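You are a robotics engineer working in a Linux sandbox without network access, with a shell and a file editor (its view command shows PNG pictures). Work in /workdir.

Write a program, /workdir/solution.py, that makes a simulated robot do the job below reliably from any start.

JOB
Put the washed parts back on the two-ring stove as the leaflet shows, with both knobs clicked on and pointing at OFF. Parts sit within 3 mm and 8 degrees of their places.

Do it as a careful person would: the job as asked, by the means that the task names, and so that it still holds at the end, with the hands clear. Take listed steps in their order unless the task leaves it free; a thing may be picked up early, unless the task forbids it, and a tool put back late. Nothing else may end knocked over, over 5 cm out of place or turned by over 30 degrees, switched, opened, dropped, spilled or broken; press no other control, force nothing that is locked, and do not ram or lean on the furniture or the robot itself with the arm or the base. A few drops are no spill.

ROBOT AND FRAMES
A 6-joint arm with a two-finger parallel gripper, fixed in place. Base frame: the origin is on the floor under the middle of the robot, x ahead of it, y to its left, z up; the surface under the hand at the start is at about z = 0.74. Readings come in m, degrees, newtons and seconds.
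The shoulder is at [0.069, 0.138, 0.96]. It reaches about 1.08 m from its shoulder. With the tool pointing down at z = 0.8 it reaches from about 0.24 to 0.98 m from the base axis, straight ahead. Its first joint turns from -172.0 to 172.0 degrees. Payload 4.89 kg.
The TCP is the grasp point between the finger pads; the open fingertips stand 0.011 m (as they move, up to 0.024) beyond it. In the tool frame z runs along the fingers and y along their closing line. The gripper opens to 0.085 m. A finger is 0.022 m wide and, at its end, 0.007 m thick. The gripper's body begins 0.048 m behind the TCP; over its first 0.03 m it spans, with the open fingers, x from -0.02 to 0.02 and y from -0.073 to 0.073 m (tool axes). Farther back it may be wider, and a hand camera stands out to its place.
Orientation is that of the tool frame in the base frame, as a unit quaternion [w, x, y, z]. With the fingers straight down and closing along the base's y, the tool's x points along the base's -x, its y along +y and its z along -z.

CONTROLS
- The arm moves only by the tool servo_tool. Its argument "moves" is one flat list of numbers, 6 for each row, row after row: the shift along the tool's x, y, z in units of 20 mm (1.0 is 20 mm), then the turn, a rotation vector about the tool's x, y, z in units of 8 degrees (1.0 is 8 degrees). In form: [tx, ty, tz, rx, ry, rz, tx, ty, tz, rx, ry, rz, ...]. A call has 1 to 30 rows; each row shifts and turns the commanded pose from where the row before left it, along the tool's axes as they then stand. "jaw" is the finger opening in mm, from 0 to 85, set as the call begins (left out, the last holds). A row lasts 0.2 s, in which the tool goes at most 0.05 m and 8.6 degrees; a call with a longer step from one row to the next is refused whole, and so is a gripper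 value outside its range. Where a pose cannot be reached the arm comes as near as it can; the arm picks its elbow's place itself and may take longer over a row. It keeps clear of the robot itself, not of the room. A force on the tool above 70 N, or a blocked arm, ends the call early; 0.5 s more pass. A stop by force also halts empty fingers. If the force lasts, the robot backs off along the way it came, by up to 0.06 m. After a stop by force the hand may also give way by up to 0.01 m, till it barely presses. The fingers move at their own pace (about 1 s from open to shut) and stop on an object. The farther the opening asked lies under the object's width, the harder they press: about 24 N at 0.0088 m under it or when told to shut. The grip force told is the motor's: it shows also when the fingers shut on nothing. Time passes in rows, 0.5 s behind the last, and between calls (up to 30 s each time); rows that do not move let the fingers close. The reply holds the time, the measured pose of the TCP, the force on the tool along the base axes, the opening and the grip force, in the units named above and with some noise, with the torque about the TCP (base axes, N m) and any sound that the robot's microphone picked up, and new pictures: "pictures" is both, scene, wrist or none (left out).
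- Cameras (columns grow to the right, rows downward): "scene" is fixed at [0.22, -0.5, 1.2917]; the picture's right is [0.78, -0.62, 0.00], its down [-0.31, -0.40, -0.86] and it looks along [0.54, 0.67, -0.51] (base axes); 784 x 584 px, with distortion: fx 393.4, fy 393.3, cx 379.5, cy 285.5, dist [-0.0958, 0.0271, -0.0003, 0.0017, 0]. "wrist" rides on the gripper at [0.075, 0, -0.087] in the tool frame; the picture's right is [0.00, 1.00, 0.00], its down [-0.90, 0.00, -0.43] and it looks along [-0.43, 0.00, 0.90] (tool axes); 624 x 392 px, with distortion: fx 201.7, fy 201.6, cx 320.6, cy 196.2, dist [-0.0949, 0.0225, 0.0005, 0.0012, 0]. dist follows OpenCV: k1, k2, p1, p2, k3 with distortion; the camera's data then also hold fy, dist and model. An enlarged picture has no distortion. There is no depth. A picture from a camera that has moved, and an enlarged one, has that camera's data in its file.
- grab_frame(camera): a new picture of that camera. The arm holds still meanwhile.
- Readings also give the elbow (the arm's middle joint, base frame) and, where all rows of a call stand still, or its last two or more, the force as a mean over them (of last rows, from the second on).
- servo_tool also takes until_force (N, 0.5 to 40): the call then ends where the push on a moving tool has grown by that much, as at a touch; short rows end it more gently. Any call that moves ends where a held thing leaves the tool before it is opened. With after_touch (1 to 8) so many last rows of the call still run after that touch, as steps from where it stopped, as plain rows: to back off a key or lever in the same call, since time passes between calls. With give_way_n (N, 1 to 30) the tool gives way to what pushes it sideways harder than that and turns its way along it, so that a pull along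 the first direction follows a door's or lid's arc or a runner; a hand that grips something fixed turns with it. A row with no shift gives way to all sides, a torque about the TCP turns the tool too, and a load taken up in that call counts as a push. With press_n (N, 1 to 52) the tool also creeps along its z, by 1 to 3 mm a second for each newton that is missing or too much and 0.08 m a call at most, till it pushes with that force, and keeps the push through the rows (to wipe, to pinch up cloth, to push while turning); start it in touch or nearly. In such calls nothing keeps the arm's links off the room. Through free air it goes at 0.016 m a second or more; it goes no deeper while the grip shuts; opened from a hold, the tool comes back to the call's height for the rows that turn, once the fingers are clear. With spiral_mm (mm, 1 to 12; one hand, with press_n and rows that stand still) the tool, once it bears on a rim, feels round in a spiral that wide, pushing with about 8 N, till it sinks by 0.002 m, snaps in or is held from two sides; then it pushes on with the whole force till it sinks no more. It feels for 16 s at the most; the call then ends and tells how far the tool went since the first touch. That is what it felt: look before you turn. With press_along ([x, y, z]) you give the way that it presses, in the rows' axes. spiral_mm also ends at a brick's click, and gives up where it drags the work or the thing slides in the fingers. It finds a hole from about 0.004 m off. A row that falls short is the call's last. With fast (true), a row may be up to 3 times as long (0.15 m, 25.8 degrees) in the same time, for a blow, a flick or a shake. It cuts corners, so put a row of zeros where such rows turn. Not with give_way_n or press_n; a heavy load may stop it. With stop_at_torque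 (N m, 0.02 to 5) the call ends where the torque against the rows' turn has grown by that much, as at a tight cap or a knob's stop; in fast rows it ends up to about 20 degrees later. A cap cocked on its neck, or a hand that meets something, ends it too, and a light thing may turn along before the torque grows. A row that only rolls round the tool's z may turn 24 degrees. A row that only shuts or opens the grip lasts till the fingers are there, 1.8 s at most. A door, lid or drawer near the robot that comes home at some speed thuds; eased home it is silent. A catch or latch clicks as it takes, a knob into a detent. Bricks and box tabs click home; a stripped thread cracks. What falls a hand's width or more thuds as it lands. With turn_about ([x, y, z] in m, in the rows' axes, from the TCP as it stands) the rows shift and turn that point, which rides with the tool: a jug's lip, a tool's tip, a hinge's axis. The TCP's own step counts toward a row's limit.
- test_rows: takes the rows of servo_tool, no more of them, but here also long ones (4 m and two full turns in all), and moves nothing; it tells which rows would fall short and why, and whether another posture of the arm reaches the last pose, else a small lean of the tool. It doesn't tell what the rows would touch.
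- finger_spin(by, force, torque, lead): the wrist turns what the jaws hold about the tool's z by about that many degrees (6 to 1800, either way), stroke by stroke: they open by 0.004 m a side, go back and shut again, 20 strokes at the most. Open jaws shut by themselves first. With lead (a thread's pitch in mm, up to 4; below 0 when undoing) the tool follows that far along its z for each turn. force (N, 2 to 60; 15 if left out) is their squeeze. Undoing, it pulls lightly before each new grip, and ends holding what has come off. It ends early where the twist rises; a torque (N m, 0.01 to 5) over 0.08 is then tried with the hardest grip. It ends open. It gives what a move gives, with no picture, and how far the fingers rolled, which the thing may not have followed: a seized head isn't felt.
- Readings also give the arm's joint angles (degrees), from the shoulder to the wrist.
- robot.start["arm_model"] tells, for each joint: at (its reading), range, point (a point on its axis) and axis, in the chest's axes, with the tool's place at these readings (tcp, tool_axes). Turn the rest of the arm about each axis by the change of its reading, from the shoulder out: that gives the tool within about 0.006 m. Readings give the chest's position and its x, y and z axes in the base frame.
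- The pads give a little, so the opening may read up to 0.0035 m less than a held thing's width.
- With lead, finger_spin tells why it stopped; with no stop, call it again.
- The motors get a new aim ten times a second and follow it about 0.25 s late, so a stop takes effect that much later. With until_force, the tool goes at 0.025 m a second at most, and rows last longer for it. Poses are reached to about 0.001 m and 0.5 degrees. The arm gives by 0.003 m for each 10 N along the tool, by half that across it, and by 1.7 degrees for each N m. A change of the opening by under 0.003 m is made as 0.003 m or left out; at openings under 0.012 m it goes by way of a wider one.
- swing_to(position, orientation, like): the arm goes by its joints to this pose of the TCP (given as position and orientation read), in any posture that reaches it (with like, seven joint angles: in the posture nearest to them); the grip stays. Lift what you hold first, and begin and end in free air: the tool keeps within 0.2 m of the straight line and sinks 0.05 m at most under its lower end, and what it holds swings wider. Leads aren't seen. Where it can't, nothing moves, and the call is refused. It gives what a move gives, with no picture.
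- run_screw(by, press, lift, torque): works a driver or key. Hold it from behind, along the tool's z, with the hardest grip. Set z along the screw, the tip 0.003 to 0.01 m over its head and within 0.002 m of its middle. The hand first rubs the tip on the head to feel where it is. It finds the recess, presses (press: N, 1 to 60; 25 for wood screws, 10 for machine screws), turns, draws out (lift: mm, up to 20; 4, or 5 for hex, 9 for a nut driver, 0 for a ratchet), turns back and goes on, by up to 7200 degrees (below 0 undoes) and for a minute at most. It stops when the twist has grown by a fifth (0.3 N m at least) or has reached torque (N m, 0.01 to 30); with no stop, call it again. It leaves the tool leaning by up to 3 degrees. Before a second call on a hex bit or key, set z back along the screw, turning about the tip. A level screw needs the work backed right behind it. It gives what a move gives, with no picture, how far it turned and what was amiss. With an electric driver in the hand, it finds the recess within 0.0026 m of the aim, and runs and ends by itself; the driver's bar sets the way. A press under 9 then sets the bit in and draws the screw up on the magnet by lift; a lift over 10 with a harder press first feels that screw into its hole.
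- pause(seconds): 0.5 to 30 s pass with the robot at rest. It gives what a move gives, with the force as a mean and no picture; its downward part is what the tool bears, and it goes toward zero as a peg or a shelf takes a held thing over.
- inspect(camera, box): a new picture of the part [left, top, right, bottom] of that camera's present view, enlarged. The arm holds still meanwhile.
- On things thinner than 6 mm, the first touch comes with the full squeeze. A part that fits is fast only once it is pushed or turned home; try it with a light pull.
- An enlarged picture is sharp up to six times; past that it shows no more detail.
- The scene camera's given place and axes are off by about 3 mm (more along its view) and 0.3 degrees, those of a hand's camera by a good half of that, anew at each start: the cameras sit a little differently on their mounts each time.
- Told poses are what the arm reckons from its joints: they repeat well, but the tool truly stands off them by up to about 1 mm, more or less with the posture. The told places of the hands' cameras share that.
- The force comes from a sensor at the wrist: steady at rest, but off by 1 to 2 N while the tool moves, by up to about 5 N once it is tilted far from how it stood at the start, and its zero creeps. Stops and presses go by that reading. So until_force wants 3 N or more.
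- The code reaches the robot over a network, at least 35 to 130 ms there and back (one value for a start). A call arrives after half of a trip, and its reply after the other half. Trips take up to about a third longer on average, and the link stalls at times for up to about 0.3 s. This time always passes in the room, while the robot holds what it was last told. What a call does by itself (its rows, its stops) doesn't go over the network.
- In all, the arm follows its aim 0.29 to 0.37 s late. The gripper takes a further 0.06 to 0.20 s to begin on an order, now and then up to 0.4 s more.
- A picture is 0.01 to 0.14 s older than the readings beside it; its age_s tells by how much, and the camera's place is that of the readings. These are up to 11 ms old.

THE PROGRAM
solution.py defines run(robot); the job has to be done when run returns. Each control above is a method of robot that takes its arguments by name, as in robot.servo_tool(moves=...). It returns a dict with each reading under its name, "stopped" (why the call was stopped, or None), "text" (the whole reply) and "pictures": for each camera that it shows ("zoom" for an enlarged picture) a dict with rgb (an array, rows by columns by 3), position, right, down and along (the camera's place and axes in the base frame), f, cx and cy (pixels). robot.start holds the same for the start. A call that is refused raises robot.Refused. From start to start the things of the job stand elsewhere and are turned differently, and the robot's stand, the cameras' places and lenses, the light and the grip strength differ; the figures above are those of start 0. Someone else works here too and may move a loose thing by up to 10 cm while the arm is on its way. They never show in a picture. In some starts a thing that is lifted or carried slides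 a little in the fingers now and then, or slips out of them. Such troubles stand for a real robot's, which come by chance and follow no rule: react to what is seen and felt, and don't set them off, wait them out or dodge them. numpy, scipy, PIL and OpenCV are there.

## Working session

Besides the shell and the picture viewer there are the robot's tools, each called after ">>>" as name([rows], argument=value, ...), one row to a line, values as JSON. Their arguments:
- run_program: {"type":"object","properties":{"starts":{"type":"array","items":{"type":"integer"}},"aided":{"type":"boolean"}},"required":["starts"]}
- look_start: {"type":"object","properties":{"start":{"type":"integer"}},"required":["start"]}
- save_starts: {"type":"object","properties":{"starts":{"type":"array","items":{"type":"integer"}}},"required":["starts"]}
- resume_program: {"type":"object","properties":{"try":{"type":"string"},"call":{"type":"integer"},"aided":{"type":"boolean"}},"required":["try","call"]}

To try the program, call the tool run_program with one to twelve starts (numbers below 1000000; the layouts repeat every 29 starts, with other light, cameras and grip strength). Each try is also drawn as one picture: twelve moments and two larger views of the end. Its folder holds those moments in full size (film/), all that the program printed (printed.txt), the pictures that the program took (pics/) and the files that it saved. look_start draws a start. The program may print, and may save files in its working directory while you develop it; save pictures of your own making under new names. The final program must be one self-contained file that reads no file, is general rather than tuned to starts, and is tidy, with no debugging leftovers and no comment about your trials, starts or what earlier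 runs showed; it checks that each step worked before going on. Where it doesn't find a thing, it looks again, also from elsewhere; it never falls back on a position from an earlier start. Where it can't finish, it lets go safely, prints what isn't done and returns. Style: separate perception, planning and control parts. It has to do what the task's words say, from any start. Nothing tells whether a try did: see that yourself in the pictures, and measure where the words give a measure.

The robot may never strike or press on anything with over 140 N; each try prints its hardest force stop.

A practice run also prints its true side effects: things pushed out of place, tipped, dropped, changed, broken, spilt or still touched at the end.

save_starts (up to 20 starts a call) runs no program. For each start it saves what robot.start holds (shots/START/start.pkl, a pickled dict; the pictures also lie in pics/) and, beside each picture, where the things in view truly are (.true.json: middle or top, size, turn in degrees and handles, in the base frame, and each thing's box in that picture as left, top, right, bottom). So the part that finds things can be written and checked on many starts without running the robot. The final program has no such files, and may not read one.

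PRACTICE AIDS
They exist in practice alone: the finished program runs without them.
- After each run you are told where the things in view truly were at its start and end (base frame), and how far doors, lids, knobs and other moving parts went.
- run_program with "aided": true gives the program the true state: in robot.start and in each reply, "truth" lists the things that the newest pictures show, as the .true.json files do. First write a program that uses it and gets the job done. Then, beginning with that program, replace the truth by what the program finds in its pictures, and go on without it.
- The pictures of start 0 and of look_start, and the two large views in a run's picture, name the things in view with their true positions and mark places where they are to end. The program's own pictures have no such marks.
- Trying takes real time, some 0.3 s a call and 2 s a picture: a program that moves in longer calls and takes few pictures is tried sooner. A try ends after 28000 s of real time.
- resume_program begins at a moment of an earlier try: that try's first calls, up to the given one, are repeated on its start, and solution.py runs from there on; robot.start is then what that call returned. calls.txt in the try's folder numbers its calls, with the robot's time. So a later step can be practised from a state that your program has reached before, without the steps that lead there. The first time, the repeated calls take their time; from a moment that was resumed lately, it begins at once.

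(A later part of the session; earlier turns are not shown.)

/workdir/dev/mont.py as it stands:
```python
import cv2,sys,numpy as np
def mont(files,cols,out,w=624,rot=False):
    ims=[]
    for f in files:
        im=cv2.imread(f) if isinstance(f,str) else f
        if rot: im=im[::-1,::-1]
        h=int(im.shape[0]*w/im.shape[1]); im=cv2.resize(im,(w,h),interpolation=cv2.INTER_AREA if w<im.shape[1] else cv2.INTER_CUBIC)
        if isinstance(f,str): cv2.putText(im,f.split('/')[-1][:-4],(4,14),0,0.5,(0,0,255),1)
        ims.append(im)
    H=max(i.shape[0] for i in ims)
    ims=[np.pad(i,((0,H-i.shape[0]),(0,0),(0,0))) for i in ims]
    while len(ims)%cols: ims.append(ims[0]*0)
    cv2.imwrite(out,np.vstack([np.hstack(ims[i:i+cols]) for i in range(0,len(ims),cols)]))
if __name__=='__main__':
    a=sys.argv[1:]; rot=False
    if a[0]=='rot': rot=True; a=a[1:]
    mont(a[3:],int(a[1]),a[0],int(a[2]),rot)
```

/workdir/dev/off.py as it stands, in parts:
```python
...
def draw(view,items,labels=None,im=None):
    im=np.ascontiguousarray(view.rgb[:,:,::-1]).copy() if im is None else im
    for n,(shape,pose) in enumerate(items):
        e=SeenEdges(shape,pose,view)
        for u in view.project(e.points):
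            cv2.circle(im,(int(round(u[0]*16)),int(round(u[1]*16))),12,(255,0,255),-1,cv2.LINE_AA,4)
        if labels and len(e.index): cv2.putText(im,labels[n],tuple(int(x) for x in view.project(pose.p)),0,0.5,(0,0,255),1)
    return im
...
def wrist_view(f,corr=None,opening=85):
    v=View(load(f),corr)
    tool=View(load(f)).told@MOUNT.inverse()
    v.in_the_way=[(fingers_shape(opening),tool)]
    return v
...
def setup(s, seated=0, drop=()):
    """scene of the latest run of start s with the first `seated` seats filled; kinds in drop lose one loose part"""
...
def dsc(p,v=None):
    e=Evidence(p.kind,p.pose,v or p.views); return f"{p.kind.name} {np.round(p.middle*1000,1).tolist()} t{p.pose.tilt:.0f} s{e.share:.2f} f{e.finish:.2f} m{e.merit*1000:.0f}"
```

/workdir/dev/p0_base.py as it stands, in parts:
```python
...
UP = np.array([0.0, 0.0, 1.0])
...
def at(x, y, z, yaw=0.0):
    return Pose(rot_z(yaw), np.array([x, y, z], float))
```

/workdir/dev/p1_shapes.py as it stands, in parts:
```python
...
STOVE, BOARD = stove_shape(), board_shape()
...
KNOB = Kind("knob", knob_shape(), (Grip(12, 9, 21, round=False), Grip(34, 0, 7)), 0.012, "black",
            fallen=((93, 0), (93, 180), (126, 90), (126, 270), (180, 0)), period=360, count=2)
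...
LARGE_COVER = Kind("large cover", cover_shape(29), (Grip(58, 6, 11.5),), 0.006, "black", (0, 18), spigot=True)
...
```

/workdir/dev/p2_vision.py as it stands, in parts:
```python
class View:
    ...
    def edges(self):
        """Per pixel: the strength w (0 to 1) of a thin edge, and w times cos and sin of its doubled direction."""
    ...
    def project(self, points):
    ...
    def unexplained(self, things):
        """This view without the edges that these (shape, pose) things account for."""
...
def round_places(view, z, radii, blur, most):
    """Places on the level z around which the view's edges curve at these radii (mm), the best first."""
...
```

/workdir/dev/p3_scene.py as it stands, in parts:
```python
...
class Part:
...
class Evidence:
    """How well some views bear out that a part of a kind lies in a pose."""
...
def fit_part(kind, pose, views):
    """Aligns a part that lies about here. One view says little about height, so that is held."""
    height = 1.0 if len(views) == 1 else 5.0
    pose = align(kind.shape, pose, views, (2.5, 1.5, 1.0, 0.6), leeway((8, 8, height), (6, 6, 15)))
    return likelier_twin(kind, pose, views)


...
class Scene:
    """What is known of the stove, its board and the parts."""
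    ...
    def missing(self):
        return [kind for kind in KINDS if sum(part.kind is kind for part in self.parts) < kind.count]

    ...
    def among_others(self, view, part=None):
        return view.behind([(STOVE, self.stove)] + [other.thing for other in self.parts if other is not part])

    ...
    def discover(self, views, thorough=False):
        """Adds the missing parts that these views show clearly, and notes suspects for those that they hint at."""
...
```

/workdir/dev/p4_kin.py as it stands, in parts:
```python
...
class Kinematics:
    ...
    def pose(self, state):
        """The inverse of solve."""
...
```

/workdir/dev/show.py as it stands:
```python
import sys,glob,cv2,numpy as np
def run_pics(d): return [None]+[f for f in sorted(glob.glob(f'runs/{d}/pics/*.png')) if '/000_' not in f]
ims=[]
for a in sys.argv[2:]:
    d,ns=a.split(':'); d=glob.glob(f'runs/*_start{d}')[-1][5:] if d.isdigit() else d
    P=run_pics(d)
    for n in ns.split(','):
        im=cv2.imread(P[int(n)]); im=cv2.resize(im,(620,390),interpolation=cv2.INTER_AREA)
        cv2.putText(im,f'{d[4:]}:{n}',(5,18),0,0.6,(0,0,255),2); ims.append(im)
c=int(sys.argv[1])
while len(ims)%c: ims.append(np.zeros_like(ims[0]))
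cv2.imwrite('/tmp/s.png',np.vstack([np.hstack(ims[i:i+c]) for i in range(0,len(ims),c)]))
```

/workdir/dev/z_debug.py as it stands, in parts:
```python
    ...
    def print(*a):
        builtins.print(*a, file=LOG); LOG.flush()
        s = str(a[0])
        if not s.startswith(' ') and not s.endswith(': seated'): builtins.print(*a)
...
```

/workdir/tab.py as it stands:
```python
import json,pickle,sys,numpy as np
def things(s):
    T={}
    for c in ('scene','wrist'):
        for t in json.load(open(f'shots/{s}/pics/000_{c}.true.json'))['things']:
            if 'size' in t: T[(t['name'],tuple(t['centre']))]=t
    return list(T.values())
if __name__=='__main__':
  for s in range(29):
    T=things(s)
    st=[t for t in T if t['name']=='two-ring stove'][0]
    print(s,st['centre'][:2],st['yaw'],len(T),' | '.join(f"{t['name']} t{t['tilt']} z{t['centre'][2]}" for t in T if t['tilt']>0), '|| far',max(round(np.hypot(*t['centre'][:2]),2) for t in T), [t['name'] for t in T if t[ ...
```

>>> run_program(starts=[145,146,147,150,161,163], aided=true)

```text
start 145: the program ran to its end; ended at 804 s after 487 calls; force stops 0; side effects: stove ring small was dropped, not set down; stove trivet was dropped, not set down; picture: runs/017_start145/film.png
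truly, at the start (base frame, m): two-ring stove middle [0.828, 0.144, 0.786], turned -87.0 degrees; drip pan middle [0.668, 0.416, 0.758], turned -87.0 degrees; large burner middle [0.782, 0.595, 0.756], turned 10.0 degrees; large flame ring middle [0.637, 0.561, 0.758], turned -108.0 degrees; large burner cover middle [0.622, 0.296, 0.758], turned 112.0 degrees; pan support middle [0.841, 0.44, 0.781], turned -98.0 degrees; drip pan middle [0.698, -0.143, 0.758], turned -87.0 degrees; small burner middle [0.65, -0.341, 0.756], turned 76.0 degrees; small flame ring middle [0.77, -0.303, 0.757], turned -169.0 degrees; small burner cover middle [0.667, -0.03, 0.758], turned -87.0 degrees; pan support middle [0.921, -0.146, 0.781], turned 32.0 degrees; coffee pot trivet middle [0.665, 0.129, 0.759], turned 80.0 degrees; gas knob middle [0.653, 0.22, 0.763], turned -112.0 degrees; gas knob middle [0.663, 0.05, 0.763], turned -62.0 degrees
truly, at the end (base frame, m): two-ring stove middle [0.828, 0.144, 0.786], turned -87.0 degrees; drip pan middle [0.85, 0.234, 0.813], turned -99.0 degrees; large burner middle [0.851, 0.233, 0.824], turned -14.0 degrees; large flame ring middle [0.85, 0.233, 0.84], turned -136.0 degrees; large burner cover middle [0.851, 0.233, 0.847], turned 101.0 degrees; pan support middle [0.851, 0.234, 0.836], turned -87.0 degrees; drip pan middle [0.861, 0.058, 0.813], turned -70.0 degrees; small burner middle [0.861, 0.058, 0.824], turned 109.0 degrees; small flame ring middle [0.86, 0.058, 0.84], turned 17.0 degrees; small burner cover middle [0.861, 0.058, 0.847], turned -81.0 degrees; pan support middle [0.861, 0.058, 0.836], turned 3.0 degrees; coffee pot trivet middle [0.86, 0.059, 0.867], turned -138.0 degrees; gas knob middle [0.743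, 0.228, 0.821], turned -87.0 degrees; gas knob middle [0.753, 0.052, 0.821], turned -87.0 degrees
truly, parts that move: churn crank turns from 0 (shut) to 360 (open) degrees: 0 at the start, 0 to 0 on the way, 0 at the end; churn paddle turns from 0 (shut) to 360 (open) degrees: 0 at the start, 0 to 0 on the way, 0 at the end
right drip pan: a move was stopped (TEST DROP at [0.86, 0.058, 0.864])
right small flame ring: a move was stopped (TEST DROP at [0.839, -0.112, 0.883])
right small flame ring: a move was stopped (TEST DROP at [0.854, -0.026, 0.883])
left pan support: a move was stopped (TEST DROP at [0.873, 0.255, 0.948])
right trivet: a move was stopped (TEST DROP at [0.822, 0.073, 0.906])
right trivet: a move was stopped (TEST DROP at [0.716, -0.164, 0.863])
All parts are back on the stove.

start 146: the program ran to its end; ended at 652 s after 397 calls; force stops 0; side effects: none; picture: runs/017_start146/film.png
truly, at the start (base frame, m): two-ring stove middle [0.775, 0.08, 0.786], turned -90.0 degrees; drip pan middle [0.63, 0.36, 0.758], turned -90.0 degrees; large burner middle [0.751, 0.551, 0.756], turned -3.0 degrees; large flame ring middle [0.551, 0.525, 0.753], turned -32.0 degrees; large burner cover middle [0.605, 0.245, 0.758], turned -90.0 degrees; pan support middle [0.805, 0.375, 0.781], turned -101.0 degrees; drip pan middle [0.623, -0.255, 0.758], turned -31.0 degrees; small burner middle [0.746, -0.352, 0.768], turned -28.0 degrees; small flame ring middle [0.643, -0.394, 0.746], turned 10.0 degrees; small burner cover middle [0.605, -0.085, 0.758], turned -90.0 degrees; pan support middle [0.805, -0.215, 0.781], turned -79.0 degrees; coffee pot trivet middle [0.605, 0.08, 0.759], turned -90.0 degrees; gas knob middle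 [0.583, 0.17, 0.763], turned 12.0 degrees; gas knob middle [0.613, 0.007, 0.763], turned 112.0 degrees; churn crank middle [0.48, 0.725, 1.026], turned to 0.0 degrees (shut 0.0, open 360.0); stove parts board middle [0.73, 0.08, 0.75], turned -90.0 degrees
truly, at the end (base frame, m): two-ring stove middle [0.775, 0.08, 0.786], turned -90.0 degrees; drip pan middle [0.803, 0.168, 0.813], turned -107.0 degrees; large burner middle [0.803, 0.168, 0.824], turned -96.0 degrees; large flame ring middle [0.803, 0.168, 0.84], turned -66.0 degrees; large burner cover middle [0.804, 0.167, 0.847], turned -106.0 degrees; pan support middle [0.804, 0.168, 0.836], turned -90.0 degrees; drip pan middle [0.803, -0.008, 0.813], turned -1.0 degrees; small burner middle [0.803, -0.008, 0.824], turned 2.0 degrees; small flame ring middle [0.803, -0.008, 0.84], turned 44.0 degrees; small burner cover middle [0.803, -0.009, 0.847], turned -75.0 degrees; pan support middle [0.803, -0.008, 0.836], turned -90.0 degrees; coffee pot trivet middle [0.804, -0.007, 0.867], turned -75.0 degrees; gas knob middle [0.695, 0.168, 0.821], turned -90.0 degrees; gas knob middle [0.695, -0.008, 0.821], turned -90.0 degrees; churn crank middle [0.48, 0.725, 1.026], turned to 0.0 degrees (shut 0.0, open 360.0); stove parts board middle [0.73, 0.08, 0.75], turned -90.0 degrees
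truly, parts that move: churn crank turns from 0 (shut) to 360 (open) degrees: 0 at the start, 0 to 0 on the way, 0 at the end; churn paddle turns from 0 (shut) to 360 (open) degrees: 0 at the start, 0 to 0 on the way, 0 at the end
left drip pan: a move was stopped (TEST DROP at [0.725, 0.271, 0.865])
left large burner: a move was stopped (TEST DROP at [0.79, 0.426, 0.868])
All parts are back on the stove.

start 147: the program ran to its end; ended at 837 s after 555 calls; force stops 0; side effects: none; picture: runs/017_start147/film.png
truly, at the start (base frame, m): two-ring stove middle [0.825, 0.18, 0.786], turned -90.0 degrees; drip pan middle [0.68, 0.46, 0.758], turned -90.0 degrees; large burner middle [0.75, 0.58, 0.768], turned -90.0 degrees; large flame ring middle [0.655, 0.58, 0.758], turned -90.0 degrees; large burner cover middle [0.655, 0.345, 0.758], turned -90.0 degrees; pan support middle [0.868, 0.532, 0.781], turned 1.0 degrees; drip pan middle [0.645, -0.094, 0.758], turned 6.0 degrees; small burner middle [0.75, -0.22, 0.768], turned -90.0 degrees; small flame ring middle [0.695, -0.301, 0.746], turned -139.0 degrees; small burner cover middle [0.655, 0.015, 0.758], turned -90.0 degrees; pan support middle [0.899, -0.16, 0.781], turned 137.0 degrees; coffee pot trivet middle [0.655, 0.18, 0.759], turned -90.0 degrees; gas knob middle [0.665, 0.274, 0.763], turned -27.0 degrees; gas knob middle [0.645, 0.105, 0.763], turned -109.0 degrees
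truly, at the end (base frame, m): 
truly, parts that move: churn crank turns from 0 (shut) to 360 (open) degrees: 0 at the start, 0 to 0 on the way, 0 at the end; churn paddle turns from 0 (shut) to 360 (open) degrees: 0 at the start, 0 to 0 on the way, 0 at the end
right knob: a move was stopped (TEST DROP at [0.733, 0.093, 0.875])
right drip pan: a move was stopped (TEST DROP at [0.744, -0.027, 0.867])
right drip pan: a move was stopped (TEST DROP at [0.768, -0.006, 0.867])
right small burner: a move was stopped (TEST DROP at [0.851, 0.091, 0.873])
left large flame ring: a move was stopped (TEST DROP at [0.849, 0.28, 0.881])
right pan support: a move was stopped (TEST DROP at [0.83, 0.068, 0.947])
right pan support: the fingers met something on the way down
right pan support: the fingers met something on the way down
right pan support: the fingers met something on the way down
right pan support: the fingers met something on the way down
right pan support: the fingers met something on the way down
right pan support: the fingers met something on the way down
right pan support: the fingers met something on the way down
right pan support: the fingers met something on the way down
Stopping: too many tries.
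Not done: right pan support, right trivet.

start 150: the program ran to its end; ended at 1067 s after 630 calls; force stops 0; side effects: none; picture: runs/017_start150/film.png
truly, at the start (base frame, m): two-ring stove middle [0.775, 0.23, 0.786], turned -90.0 degrees; drip pan middle [0.585, 0.521, 0.758], turned 170.0 degrees; large burner middle [0.713, 0.694, 0.759], turned -5.0 degrees; large flame ring middle [0.605, 0.63, 0.758], turned -90.0 degrees; large burner cover middle [0.605, 0.395, 0.758], turned -90.0 degrees; pan support middle [0.805, 0.525, 0.781], turned -101.0 degrees; drip pan middle [0.63, -0.05, 0.758], turned -90.0 degrees; small burner middle [0.757, -0.001, 0.768], turned -41.0 degrees; small flame ring middle [0.6, -0.224, 0.754], turned -152.0 degrees; small burner cover middle [0.576, 0.061, 0.758], turned -8.0 degrees; pan support middle [0.836, -0.148, 0.781], turned -5.0 degrees; coffee pot trivet middle [0.605, 0.23, 0.759], turned -90.0 degrees; gas knob middle [0.605, 0.315, 0.763], turned -115.0 degrees; gas knob middle [0.604, 0.136, 0.763], turned -105.0 degrees
truly, at the end (base frame, m): two-ring stove middle [0.775, 0.23, 0.786], turned -90.0 degrees; drip pan middle [0.804, 0.318, 0.813], turned 167.0 degrees; large burner middle [0.804, 0.318, 0.824], turned 42.0 degrees; large flame ring middle [0.803, 0.318, 0.84], turned -120.0 degrees; large burner cover middle [0.79, 0.325, 0.853], turned -102.0 degrees; pan support middle [0.805, 0.525, 0.781], turned -101.0 degrees; drip pan middle [0.803, 0.141, 0.813], turned -81.0 degrees; small burner middle [0.803, 0.142, 0.824], turned -25.0 degrees; small flame ring middle [0.804, 0.142, 0.84], turned -98.0 degrees; small burner cover middle [0.576, 0.061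, 0.758], turned -8.0 degrees; pan support middle [0.836, -0.148, 0.781], turned -5.0 degrees; coffee pot trivet middle [0.605, 0.23, 0.759], turned -90.0 degrees; gas knob middle [0.695, 0.318, 0.821], turned -90.0 degrees; gas knob middle [0.695, 0.142, 0.821], turned -90.0 degrees
truly, parts that move: churn crank turns from 0 (shut) to 360 (open) degrees: 0 at the start, 0 to 0 on the way, 0 at the end; churn paddle turns from 0 (shut) to 360 (open) degrees: 0 at the start, 0 to 0 on the way, 0 at the end
left drip pan: a move was stopped (TEST DROP at [0.797, 0.33, 0.866])
left drip pan: a move was stopped (TEST DROP at [0.803, 0.319, 0.866])
left drip pan: a move was stopped (TEST DROP at [0.804, 0.319, 0.866])
right drip pan: a move was stopped (TEST DROP at [0.805, 0.141, 0.866])
left large burner: a move was stopped (TEST DROP at [0.798, 0.312, 0.868])
right small burner: a move was stopped (stopped in row 4: the held thing left the tool; the commanded pose is now the measured one)
left large cover: a move was stopped (TEST DROP at [0.804, 0.318, 0.887])
left large flame ring: the hand had no way to the part
left large flame ring: the hand had no way to the part
left large flame ring: the hand had no way to the part
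left large flame ring: the part is no longer where it was
left large burner: the part is no longer where it was
Stopping: the left large burner wasn't found.
Not done: left large burner, left large flame ring, left large cover, right small cover, left pan support, right pan support, right trivet.

start 161: the program ran to its end; ended at 752 s after 506 calls; force stops 0; side effects: none; picture: runs/017_start161/film.png
truly, at the start (base frame, m): two-ring stove middle [0.775, 0.08, 0.786], turned -90.0 degrees; drip pan middle [0.63, 0.36, 0.758], turned -90.0 degrees; large burner middle [0.729, 0.54, 0.756], turned -177.0 degrees; large flame ring middle [0.619, 0.476, 0.758], turned -99.0 degrees; large burner cover middle [0.582, 0.246, 0.758], turned 165.0 degrees; pan support middle [0.805, 0.375, 0.781], turned -101.0 degrees; drip pan middle [0.591, -0.207, 0.758], turned -150.0 degrees; small burner middle [0.737, -0.355, 0.768], turned -8.0 degrees; small flame ring middle [0.616, -0.402, 0.746], turned -94.0 degrees; small burner cover middle [0.605, -0.085, 0.758], turned -90.0 degrees; pan support middle [0.805, -0.215, 0.781], turned -79.0 degrees; coffee pot trivet middle [0.605, 0.08, 0.759], turned -90.0 degrees; gas knob middle [0.569, 0.171, 0.763], turned 168.0 degrees; gas knob middle [0.569, -0.027, 0.763], turned 63.0 degrees; churn crank middle [0.48, 0.725, 1.026], turned to 0.0 degrees (shut 0.0, open 360.0)
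truly, at the end (base frame, m): two-ring stove middle [0.775, 0.08, 0.786], turned -90.0 degrees; drip pan middle [0.803, 0.168, 0.813], turned -106.0 degrees; large burner middle [0.803, 0.168, 0.824], turned 175.0 degrees; large flame ring middle [0.802, 0.168, 0.84], turned -129.0 degrees; large burner cover middle [0.803, 0.167, 0.847], turned 150.0 degrees; pan support middle [0.804, 0.168, 0.836], turned -90.0 degrees; drip pan middle [0.803, -0.008, 0.813], turned -119.0 degrees; small burner middle [0.803, -0.009, 0.824], turned 22.0 degrees; small flame ring middle [0.803, -0.008, 0.84], turned -49.0 degrees; small burner cover middle [0.803, -0.008, 0.847], turned -75.0 degrees; pan support middle [0.804, -0.008, 0.836], turned -90.0 degrees; coffee pot trivet middle [0.803, -0.008, 0.867], turned -76.0 degrees; gas knob middle [0.695, 0.168, 0.821], turned -90.0 degrees; gas knob middle [0.695, -0.008, 0.821], turned -90.0 degrees; churn crank middle [0.48, 0.725, 1.026], turned to 0.0 degrees (shut 0.0, open 360.0)
truly, parts that move: churn crank turns from 0 (shut) to 360 (open) degrees: 0 at the start, 0 to 0 on the way, 0 at the end; churn paddle turns from 0 (shut) to 360 (open) degrees: 0 at the start, 0 to 0 on the way, 0 at the end
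right knob: a move was stopped (TEST DROP at [0.639, -0.019, 0.874])
right drip pan: a move was stopped (stopped in row 4: the held thing left the tool; the commanded pose is now the measured one)
right drip pan: a move was stopped (stopped in row 4: the held thing left the tool; the commanded pose is now the measured one)
right drip pan: a move was stopped (TEST DROP at [0.693, -0.134, 0.866])
right drip pan: a move was stopped (TEST DROP at [0.72, -0.11, 0.866])
right drip pan: a move was stopped (TEST DROP at [0.726, -0.101, 0.867])
right drip pan: a move was stopped (TEST DROP at [0.802, -0.007, 0.866])
left large burner: a move was stopped (TEST DROP at [0.804, 0.21, 0.869])
All parts are back on the stove.

start 163: the program ran to its end; ended at 680 s after 429 calls; force stops 0; side effects: none; picture: runs/017_start163/film.png
truly, at the start (base frame, m): two-ring stove middle [0.825, 0.28, 0.786], turned -90.0 degrees; drip pan middle [0.68, 0.56, 0.758], turned -90.0 degrees; large burner middle [0.753, 0.734, 0.756], turned -177.0 degrees; large flame ring middle [0.612, 0.703, 0.756], turned 9.0 degrees; large burner cover middle [0.655, 0.445, 0.758], turned -90.0 degrees; pan support middle [0.855, 0.575, 0.781], turned -101.0 degrees; drip pan middle [0.68, 0.0, 0.758], turned -90.0 degrees; small burner middle [0.652, -0.2, 0.756], turned 64.0 degrees; small flame ring middle [0.703, -0.113, 0.758], turned 70.0 degrees; small burner cover middle [0.655, 0.115, 0.758], turned -90.0 degrees; pan support middle [0.87, -0.141, 0.781], turned -153.0 degrees; coffee pot trivet middle [0.622, 0.266, 0.759], turned 81.0 degrees; gas knob middle [0.652, 0.339, 0.763], turned -85.0 degrees; gas knob middle [0.655, 0.195, 0.763], turned -65.0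 degrees
truly, at the end (base frame, m): two-ring stove middle [0.825, 0.28, 0.786], turned -90.0 degrees; drip pan middle [0.853, 0.368, 0.813], turned -103.0 degrees; large burner middle [0.853, 0.368, 0.824], turned 152.0 degrees; large flame ring middle [0.853, 0.368, 0.84], turned -24.0 degrees; large burner cover middle [0.853, 0.368, 0.847], turned -105.0 degrees; pan support middle [0.853, 0.369, 0.836], turned -90.0 degrees; drip pan middle [0.853, 0.192, 0.813], turned -75.0 degrees; small burner middle [0.853, 0.192, 0.824], turned 94.0 degrees; small flame ring middle [0.852, 0.192, 0.84], turned 100.0 degrees; small burner cover middle [0.852, 0.192, 0.847], turned 37.0 degrees; pan support middle [0.854, 0.193, 0.836], turned -90.0 degrees; coffee pot trivet middle [0.853, 0.192, 0.867], turned -130.0 degrees; gas knob middle [0.745, 0.368, 0.821], turned -90.0 degrees; gas knob middle [0.745, 0.192, 0.821], turned -90.0 degrees
left knob: the part didn't come up in the fingers
left large flame ring: a move was stopped (TEST DROP at [0.698, 0.618, 0.881])
right small cover: a move was stopped (TEST DROP at [0.853, 0.192, 0.89])
right trivet: a move was stopped (TEST DROP at [0.854, 0.192, 0.907])
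All parts are back on the stove.
```

```bash
cd /workdir; grep -n "TEST DROP" runs/017_start147/log.txt | tail -1; awk '/right pan support: a move/{f=1} f' runs/017_start147/log.txt | head -50 | cut -c1-230; echo; sed -n 14,40p runs/017_start163/log.txt | cut -c1-220
```

```text
268:right pan support: a move was stopped (TEST DROP at [0.83, 0.068, 0.947])
right pan support: a move was stopped (TEST DROP at [0.83, 0.068, 0.947])
  discover pic64 th=False 0.2s missing ['pan support'] suspects []
  discover pic64 th=True 5.3s missing ['pan support'] suspects []
  discover pic65 th=False 0.2s missing ['pan support'] suspects []
  discover pic65 th=True 5.2s missing ['pan support'] suspects []
  review pic66 trivet [654.4, 180.0, 758.9] t0 n3 s0.93 f0.72 m157 TRUE-EST [0.6, -0.0, 0.1] t0 y-90.0 moved 0.2/0.0
  discover pic66 th=False 0.3s missing ['pan support'] suspects []
  discover pic66 th=True 5.6s missing [] suspects [] 
      + pan support [1013.9, -119.5, 776.1] t175 n1 s0.82 f1.00 m921 TRUE-EST [1.1, 1.5, -0.1] t175 y-61.0
  pick pan support l120 d5.0 a4 g9 w6 st55 yaw-16 0.2s
    . 615s {'jaw': 24.0}  [] [822.5, -41.8, 1035.5] [0.1, -0.5, 0.7] w 0.024
  review pic67 pan support [1014.1, -119.2, 775.9] t175 n2 s0.83 f1.00 m1069 TRUE-EST [0.9, 1.2, 0.1] t175 y-61.0 moved 0.4/0.2
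  pick pan support l120 d5.0 a4 g9 w6 st55 yaw-16 0.2s
    . 626s {'until_force': 5} stopped in row 3: touch [] [935.0, -95.0, 830.9] [0.5, 1.8, 0.2] w 0.024
right pan support: the fingers met something on the way down
  review pic68 pan support [1014.3, -119.2, 775.9] t175 n3 s0.78 f1.00 m783 TRUE-EST [1.7, 1.2, 0.1] t175 y-61.0 moved 0.2/0.3
  stove_in [0.3, -0.4, 0.3] s0.76 L4.37
  seen pic69 left knob ('knob [744.2, 267.3, 821.1] t1 n1 s0.73 f1.00 m113 TRUE-EST [0.8, 0.7, -0.1] t0 y-90.0', [0.7, 1.7])
  stove_in [0.2, -0.4, 0.3] s0.76 L4.40
  seen pic69 left large cover ('large cover [852.4, 267.4, 847.8] t1 n1 s0.69 f1.00 m103 TRUE-EST [-0.4, 0.6, -0.8] t0 y-91.0', [0.8, 1.1])
  stove_in [0.2, -0.4, 0.3] s0.76 L3.30
  seen pic69 left pan support ('pan support [852.9, 266.7, 836.6] t0 n1 s0.74 f0.98 m776 TRUE-EST [0.1, 1.3, -0.6] t0 y0.0', [0.2, 0.2])
  stove_in [0.4, 0.5, -0.3] s0.81 L3.99
  seen pic70 right knob ('knob [744.4, 91.5, 820.6] t1 n1 s0.81 f1.00 m140 TRUE-EST [0.6, 0.5, 0.4] t0 y-90.0', [0.3, 1.1])
  stove_in [0.3, 0.5, -0.3] s0.81 L4.00
  seen pic70 right small cover ('small cover [852.8, 90.5, 847.3] t1 n1 s0.73 f1.00 m117 TRUE-EST [0.2, 0.5, -0.3] t0 y-76.0', [1.1, 1.2])
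  pick pan support l120 d3.0 a4 g9 w6 st55 yaw-16 0.2s
  review pic71 pan support [1014.9, -118.9, 776.0] t175 n3 s0.82 f1.00 m1060 TRUE-EST [1.1, 0.9, 0.0] t175 y-61.0 moved 0.7/0.8
  pick pan support l120 d2.0 a0 g9 w6 st55 yaw-14 0.2s
    . 655s {'until_force': 5} stopped in row 4: touch [] [931.4, -92.6, 823.2] [-0.3, 2.2, -0.2] w 0.024
right pan support: the fingers met something on the way down
  review pic72 pan support [1015.6, -119.0, 775.9] t175 n3 s0.54 f1.00 m308 TRUE-EST [2.4, -0.0, 0.1] t175 y-61.0 moved 0.7/0.2
  stove_in [0.2, -0.5, 0.0] s0.76 L4.39
  seen pic73 left knob ('knob [744.3, 267.3, 820.8] t1 n1 s0.69 f1.00 m100 TRUE-EST [0.7, 0.7, 0.2] t0 y-90.0', [0.6, 1.4])
  stove_in [0.2, -0.5, 0.0] s0.76 L4.42
  seen pic73 left large cover ('large cover [852.3, 267.5, 847.5] t1 n1 s0.63 f1.00 m87 TRUE-EST [-0.3, 0.5, -0.5] t0 y-91.0', [0.9, 0.9])
  stove_in [0.1, -0.5, -0.0] s0.77 L3.31
  seen pic73 left pan support ('pan support [852.8, 266.7, 836.3] t0 n1 s0.73 f1.00 m750 TRUE-EST [0.2, 1.3, -0.3] t0 y0.0', [0.3, 0.3])
  stove_in [0.5, 0.3, -0.2] s0.80 L3.98
  seen pic74 right knob ('knob [744.5, 91.5, 820.6] t1 n1 s0.79 f1.00 m135 TRUE-EST [0.5, 0.5, 0.4] t0 y-90.0', [0.3, 3.1])
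  stove_in [0.4, 0.3, -0.2] s0.80 L3.99
  seen pic74 right small cover ('small cover [852.9, 90.5, 847.4] t1 n1 s0.75 f1.00 m123 TRUE-EST [0.1, 0.5, -0.4] t0 y-76.0', [1.0, 1.2])
  pick pan support l120 d0.0 a0 g9 w6 st55 yaw-14 0.2s
  review pic75 pan support [1017.0, -119.8, 776.3] t174 n3 s0.79 f1.00 m989 TRUE-EST [1.0, 0.8, -0.3] t175 y-61.0 moved 1.7/0.5
  pick pan support l120 d6.0 a4 g9 w6 st55 yaw-14 0.2s
    . 684s {'until_force': 5} stopped in row 3: touch [] [938.5, -96.0, 831.8] [0.3, 1.9, 0.5] w 0.024
right pan support: the fingers met something on the way down
  review pic76 pan support [1017.8, -120.4, 776.1] t175 n3 s0.78 f1.00 m794 TRUE-EST [2.2, 0.4, -0.1] t175 y-61.0 moved 1.0/0.4
  stove_in [-0.0, -0.3, -0.1] s0.76 L4.39
  seen pic77 left knob ('knob [744.0, 267.4, 820.7] t1 n1 s0.71 f1.00 m108 TRUE-EST [1.0, 0.6, 0.3] t0 y-90.0', [0.6, 2.5])

      + knob [655.8, 194.3, 763.0] t0 n1 s0.72 f0.96 m136 TRUE-EST [-0.8, 0.7, -0.0] t0 y-65.0 
      + knob [652.7, 339.1, 763.1] t0 n1 s0.73 f0.96 m136 TRUE-EST [-0.7, -0.1, -0.1] t0 y-85.0 
      + small cover [656.0, 114.3, 758.0] t0 n2 s0.76 f0.99 m130 TRUE-EST [-1.0, 0.7, -0.0] t0 y-90.0
  pick knob l0 d6.0 a0 g9 w12 st0 yaw5 1.5s
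    . 63s {'jaw': 30.0}  [] [794.2, -90.1, 1078.6] [-0.9, 0.2, -1.4] w 0.03
  review pic10 trivet [623.0, 265.7, 758.6] t0 n2 s0.90 f0.93 m228 TRUE-EST [-1.0, 0.3, 0.4] t0 y81.0 moved 2.1/11.5
  review pic10 large cover [655.9, 444.6, 758.1] t0 n3 s0.54 f1.00 m58 TRUE-EST [-0.9, 0.4, -0.1] t0 y-90.0 moved 0.4/0.0
  review pic10 knob [653.0, 338.9, 763.1] t0 n2 s0.60 f0.96 m80 TRUE-EST [-1.0, 0.1, -0.1] t0 y-85.0 moved 0.3/0.7
  pick knob l0 d6.0 a0 g9 w12 st0 yaw5 0.4s
    . 75s {'jaw': 0.0}  [] [653.5, 339.3, 784.7] [-0.1, -0.4, -0.1] w 0.0
    . 77s {'jaw': 30.0}  [] [653.5, 339.3, 784.7] [-0.4, -0.3, 0.1] w 0.03
left knob: the part didn't come up in the fingers
  review pic11 drip pan [680.5, 559.6, 757.7] t0 n2 s0.88 f0.97 m551 TRUE-EST [-0.5, 0.4, 0.3] t0 y-90.0 moved 0.4/0.0
  review pic11 trivet [622.9, 265.6, 758.6] t0 n3 s0.88 f1.00 m236 TRUE-EST [-0.9, 0.4, 0.4] t0 y81.0 moved 0.1/0.0
  review pic11 large cover [656.0, 444.7, 758.2] t0 n3 s0.76 f1.00 m134 TRUE-EST [-1.0, 0.3, -0.2] t0 y-90.0 moved 0.2/0.0
  review pic11 knob [655.7, 194.3, 763.0] t0 n2 s0.80 f0.96 m154 TRUE-EST [-0.7, 0.7, -0.0] t0 y-65.0 moved 0.2/0.5
  review pic11 LOST knob s0.04 f0.00 m-22
  review pic11 small cover [655.9, 114.4, 758.0] t0 n3 s0.67 f0.99 m95 TRUE-EST [-0.9, 0.6, -0.0] t0 y-90.0 moved 0.1/0.0
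  discover pic11 th=False 0.3s missing [] suspects [] 
      + knob [676.8, 387.7, 763.1] t0 n1 s0.75 f0.96 m128 TRUE-EST [-0.8, 0.3, -0.1] t0 y-89.0
  pick knob l0 d6.0 a0 g9 w12 st0 yaw1 0.2s
  review pic12 large cover [656.2, 444.9, 758.1] t0 n3 s0.42 f1.00 m20 TRUE-EST [-1.2, 0.1, -0.1] t0 y-90.0 moved 0.3/0.0
  review pic12 knob [677.1, 387.5, 763.1] t0 n2 s0.59 f0.96 m76 TRUE-EST [-1.1, 0.5, -0.1] t0 y-89.0 moved 0.4/0.4
  pick knob l0 d6.0 a0 g9 w12 st0 yaw1 0.3s
    . 93s {'jaw': 0.0}  [] [677.3, 386.8, 785.1] [0.1, 0.0, -0.7] w 0.0121
  held pic13 s0.68 f1.00 m82 d [-0.3, -0.2, -0.0] [0.0, -0.1, 0.0] t0  TRUE-EST [-1.0, -0.3, 0.9] t0 y-90.0
  stove_in [0.5, -0.3, 0.2] s0.66 L0.30
```

```bash
cd /workdir; awk '/left large cover: a move/{f=1} f' runs/017_start150/log.txt | head -60 | cut -c1-250
```

```text
left large cover: a move was stopped (TEST DROP at [0.804, 0.318, 0.887])
  review pic64 pan support [806.7, 525.4, 781.4] t0 n3 s0.83 f0.98 m885 TRUE-EST [-1.7, -0.4, -0.4] t0 y-101.0 moved 0.1/0.0
  discover pic64 th=False 0.2s missing ['large cover'] suspects []
  discover pic64 th=True 1.7s missing [] suspects [] 
      + large cover [971.7, 137.0, 766.3] t127 n1 s0.73 f0.65 m48 TRUE-EST [-181.7, 188.0, 86.7] t0 y-102.0
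  stove_in [0.3, -0.7, -0.1] s0.74 L3.82
  seen pic65 left knob ('knob [696.2, 317.7, 820.7] t1 n1 s0.69 f0.98 m101 TRUE-EST [-1.2, 0.3, 0.3] t0 y-90.0', [0.6, 2.4])
  stove_in [0.3, -0.7, -0.1] s0.77 L3.75
  seen pic65 left large flame ring None
  stove_in [0.4, 0.2, -0.0] s0.74 L3.75
  seen pic66 right knob ('knob [696.4, 142.3, 820.8] t1 n1 s0.85 f0.99 m153 TRUE-EST [-1.4, -0.3, 0.2] t0 y-90.0', [0.4, 1.8])
  stove_in [0.4, 0.2, -0.1] s0.74 L3.74
  seen pic66 right small flame ring ('small flame ring [805.8, 142.2, 840.5] t1 n1 s0.88 f0.98 m243 TRUE-EST [-1.8, -0.2, -0.5] t0 y-98.0', [1.1, 1.3])
  review pic67 pan support [806.8, 525.4, 781.4] t0 n3 s0.83 f0.97 m876 TRUE-EST [-1.8, -0.4, -0.4] t0 y-101.0 moved 0.1/0.0
  review pic67 large cover [971.7, 137.1, 766.3] t126 n1 s0.73 f0.57 m44 TRUE-EST [-181.7, 187.9, 86.7] t0 y-102.0 moved 0.1/0.2
  discover pic67 th=False 0.2s missing ['large flame ring'] suspects []
  discover pic67 th=True 1.0s missing ['large flame ring'] suspects []
  review pic68 trivet [606.6, 230.2, 759.1] t0 n3 s0.79 f0.79 m174 TRUE-EST [-1.6, -0.2, -0.1] t0 y-90.0 moved 0.2/0.0
  review pic68 large cover [973.4, 140.0, 764.1] t55 n2 s0.75 f0.68 m54 TRUE-EST [-183.4, 185.0, 88.9] t0 y-102.0 moved 4.0/178.4
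  discover pic68 th=False 0.2s missing ['large flame ring'] suspects []
  discover pic68 th=True 0.2s missing ['large flame ring'] suspects []
  review pic69 pan support [806.6, 525.2, 781.6] t0 n3 s0.83 f0.99 m1037 TRUE-EST [-1.6, -0.2, -0.6] t0 y-101.0 moved 0.3/0.0
  discover pic69 th=False 0.2s missing ['large flame ring'] suspects []
  discover pic69 th=True 0.8s missing ['large flame ring'] suspects []
  review pic70 large cover [974.2, 143.5, 764.4] t56 n3 s0.72 f0.62 m59 TRUE-EST [-184.2, 181.5, 88.6] t0 y-102.0 moved 3.6/1.2
  discover pic70 th=False 0.1s missing ['large flame ring'] suspects []
  discover pic70 th=True 0.2s missing ['large flame ring'] suspects []
  review pic71 pan support [806.6, 525.1, 781.6] t0 n3 s0.74 f0.98 m888 TRUE-EST [-1.6, -0.1, -0.6] t0 y-101.0 moved 0.1/0.0
  discover pic71 th=False 0.1s missing ['large flame ring'] suspects []
  discover pic71 th=True 0.1s missing ['large flame ring'] suspects []
  review pic72 trivet [606.5, 230.2, 759.0] t0 n3 s0.85 f0.82 m207 TRUE-EST [-1.5, -0.2, -0.0] t0 y-90.0 moved 0.1/0.0
  discover pic72 th=False 0.2s missing ['large flame ring'] suspects []
  discover pic72 th=True 0.3s missing ['large flame ring'] suspects []
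  review pic73 trivet [606.6, 230.1, 759.1] t0 n3 s0.91 f1.00 m252 TRUE-EST [-1.6, -0.1, -0.1] t0 y-90.0 moved 0.1/0.0
  review pic73 small cover [577.7, 60.7, 758.5] t0 n3 s0.84 f1.00 m151 TRUE-EST [-1.7, 0.3, -0.5] t0 y-8.0 moved 0.1/0.0
  discover pic73 th=False 0.2s missing ['large flame ring'] suspects []
  discover pic73 th=True 0.9s missing ['large flame ring'] suspects []
  discover pic74 th=False 0.2s missing ['large flame ring'] suspects []
  discover pic74 th=True 0.5s missing ['large flame ring'] suspects []
  review pic75 large cover [977.2, 151.2, 764.8] t58 n3 s0.77 f0.97 m96 TRUE-EST [-187.2, 173.8, 88.2] t0 y-102.0 moved 8.3/1.8
  discover pic75 th=False 0.2s missing ['large flame ring'] suspects []
  discover pic75 th=True 1.1s missing ['large flame ring'] suspects []
  review pic76 pan support [837.5, -148.4, 781.4] t0 n3 s0.86 f0.99 m991 TRUE-EST [-1.5, 0.4, -0.4] t0 y-5.0 moved 0.0/0.0
  review pic76 large cover [979.0, 155.7, 765.9] t62 n3 s0.50 f0.92 m41 TRUE-EST [-189.0, 169.3, 87.1] t0 y-102.0 moved 5.0/4.5
  discover pic76 th=False 0.1s missing ['large flame ring'] suspects []
  discover pic76 th=True 0.1s missing ['large flame ring'] suspects []
  review pic77 trivet [606.6, 229.9, 759.0] t0 n3 s0.87 f0.72 m143 TRUE-EST [-1.6, 0.1, -0.0] t0 y-90.0 moved 0.2/0.0
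  review pic77 small cover [577.7, 60.8, 758.6] t0 n3 s0.84 f1.00 m121 TRUE-EST [-1.7, 0.2, -0.6] t0 y-8.0 moved 0.1/0.0
  discover pic77 th=False 0.2s missing ['large flame ring'] suspects []
  discover pic77 th=True 0.5s missing ['large flame ring'] suspects []
  discover pic78 th=False 0.2s missing ['large flame ring'] suspects []
  discover pic78 th=True 1.0s missing ['large flame ring'] suspects ['large flame ring [922.9, 844.6, 766.9] t62 n1 s0.59 f0.70 m19 TRUE-EST [-119.9, -526.6, 73.1] t0 y-120.0']
  review pic79 LOST large flame ring s0.29 f0.56 m-7
  discover pic79 th=False 0.2s missing ['large flame ring'] suspects []
  discover pic79 th=True 0.7s missing ['large flame ring'] suspects []
  discover pic80 th=False 0.2s missing ['large flame ring'] suspects []
  discover pic80 th=True 0.8s missing ['large flame ring'] suspects ['large flame ring [944.5, 866.4, 768.4] t85 n1 s0.48 f0.45 m11 TRUE-EST [-141.5, -548.4, 71.6] t0 y-120.0']
  discover pic82 th=False 0.6s missing ['large flame ring'] suspects []
  discover pic82 th=True 1.8s missing ['large flame ring'] suspects ['large flame ring [539.9, 861.2, 768.6] t87 n1 s0.59 f0.89 m24 TRUE-EST [263.1, -543.2, 71.4] t0 y-120.0', 'large flame ring [570.4, 829.3, 766.9] t58 n1 s0.48 f0.98 m14 TRUE-EST [2
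  review pic83 LOST large flame ring s0.24 f1.00 m-48
```

```bash
cd /workdir; python3 dev/show.py 2 017_start150:64,65,70,75
```

```text
(no output)
```

View /tmp/s.png

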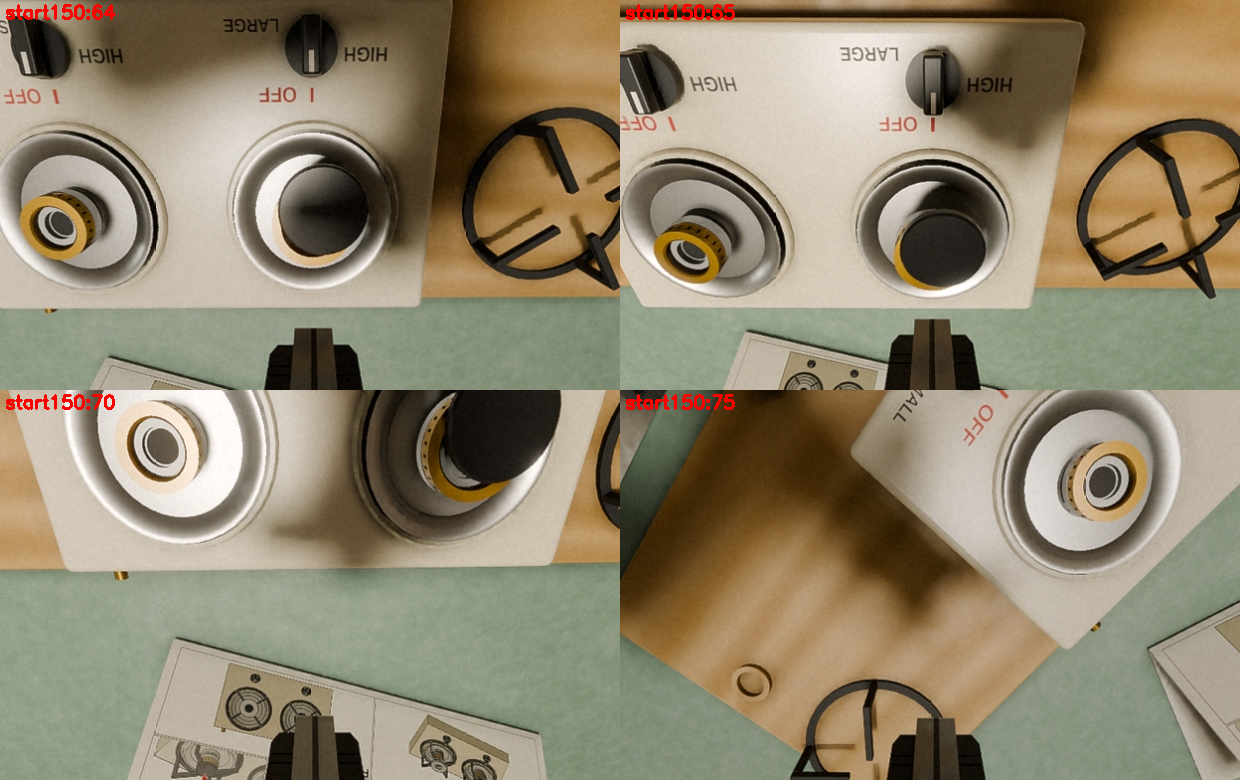

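```bash
cd /workdir; cat > dev/t_drop.py <<'EOF'
exec(open('dev/off.py').read())
_w=Scene._weigh; C=[]
def w(*a):
    r=_w(*a)
    if r: C.append(r[2])
    return r
Scene._weigh=staticmethod(w)
CASES=[('016_start161',1,[1],[17,19,20],44,(600,179,769)),('016_start150',5,[5],[34,35],0,(803,142,824)),('016_start163',5,[5],[30,31],0,(854,192,824)),
 ('016_start145',12,[12],[59],0,(654,115,759)),('016_start147',12,[12],[66],0,(786,76,822)),('016_start146',10,[10],[58],0,(797,427,781)),
 ('017_start150',8,[8],[64,65,67],0,(790,325,853))]
for d,n,drop,pics,op,X in CASES:
    if sys.argv[1:] and not any(a in d for a in sys.argv[1:]): continue
    for i in pics:
        P,c,sc=setup(d,n,drop)
        if '161' in d:
            sc.parts=[p for p in sc.parts if p.kind is not KNOB or p.seat]
        v=wrist_view(P[i],c,op); old=list(sc.parts)
        for th in (False,True):
            if not sc.missing(): break
            C.clear(); t=time.time(); sc.discover([v],th)
            near=sorted([p for p in C if np.linalg.norm(p.middle*1000-X)<15],key=lambda p:-Evidence(p.kind,p.pose,p.views).merit)
            print(d,i,th,'%.1fs'%(time.time()-t),len(C),'new',[dsc(p) for p in sc.parts if p not in old],'sus',[dsc(p) for k,ps in sc.suspects.items() if k in sc.missing() for p in ps],'near',[dsc(p) for p in near[:1]])
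EOF
python3 dev/t_drop.py 017_start150
cat > /tmp/z.py <<'EOF'
exec(open('dev/off.py').read())
P,c,sc=setup('017_start150',8,[8])
ims=[]
for n in (64,65):
    v=wrist_view(P[n],c,0); pose=at(0.7915,0.325,0.8465)
    known = [(STOVE, sc.stove), (BOARD, sc.board)] + [part.thing for part in sc.parts]
    u=sc.among_others(v).unexplained(known)
    for w in (sc.among_others(v),u):
        p=fit_part(LARGE_COVER,pose,[w]); print(dsc(Part(LARGE_COVER,p,[w])))
    pl=round_places(u,0.76,range(12,32,2),3,12); print([np.round(u.project(p)-u.project(pose.p+0.0065*UP)) for p in pl])
    ims+= [draw(u,[(LARGE_COVER.shape,p)]),cv2.cvtColor((u.edges[...,0]*255).astype(np.uint8),cv2.COLOR_GRAY2BGR)]
ims=[cv2.resize(i,(620,390),interpolation=cv2.INTER_AREA) for i in ims]
cv2.imwrite('/tmp/s.png',np.vstack([np.hstack(ims[:2]),np.hstack(ims[2:])]))
EOF
python3 /tmp/z.py
```

```text
017_start150 64 False 0.3s 1 new [] sus [] near []
017_start150 64 True 1.7s 12 new ['large cover [971.7, 137.1, 765.9] t127 s0.73 f0.62 m50'] sus [] near []
017_start150 65 False 0.5s 3 new [] sus ['large cover [1009.2, 173.3, 751.5] t16 s0.49 f0.59 m14'] near []
017_start150 65 True 1.2s 7 new ['large cover [791.8, 325.0, 853.2] t0 s0.72 f1.00 m84'] sus [] near ['large cover [791.8, 325.0, 853.2] t0 s0.72 f1.00 m84']
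017_start150 67 False 0.3s 1 new [] sus [] near []
017_start150 67 True 1.5s 8 new ['large cover [972.9, 140.8, 766.0] t126 s0.78 f0.57 m51'] sus [] near []
large cover [792.0, 325.4, 853.1] t1 s0.90 f0.99 m209
large cover [792.2, 325.0, 853.0] t2 s0.75 f0.99 m96
[array([ -28., -112.]), array([-39., 148.]), array([  32., -153.]), array([ 21., 148.]), array([-285., -111.]), array([-269., -158.]), array([ 16., -22.]), array([-229., -155.]), array([-205.,   35.]), array([-202.,  169.]), array([ -32., -180.]), array([-219.,  -23.])]
large cover [791.8, 324.9, 853.2] t0 s0.87 f1.00 m206
large cover [791.9, 325.0, 853.1] t1 s0.72 f1.00 m85
[array([-137.,  132.]), array([-139.,  114.]), array([  32., -182.]), array([-39.,  99.]), array([-94., 141.]), array([ -66., -192.]), array([-283., -174.]), array([17., 98.]), array([ -23., -170.]), array([-82., 126.]), array([-287., -123.]), array([ -35., -119.])]
```

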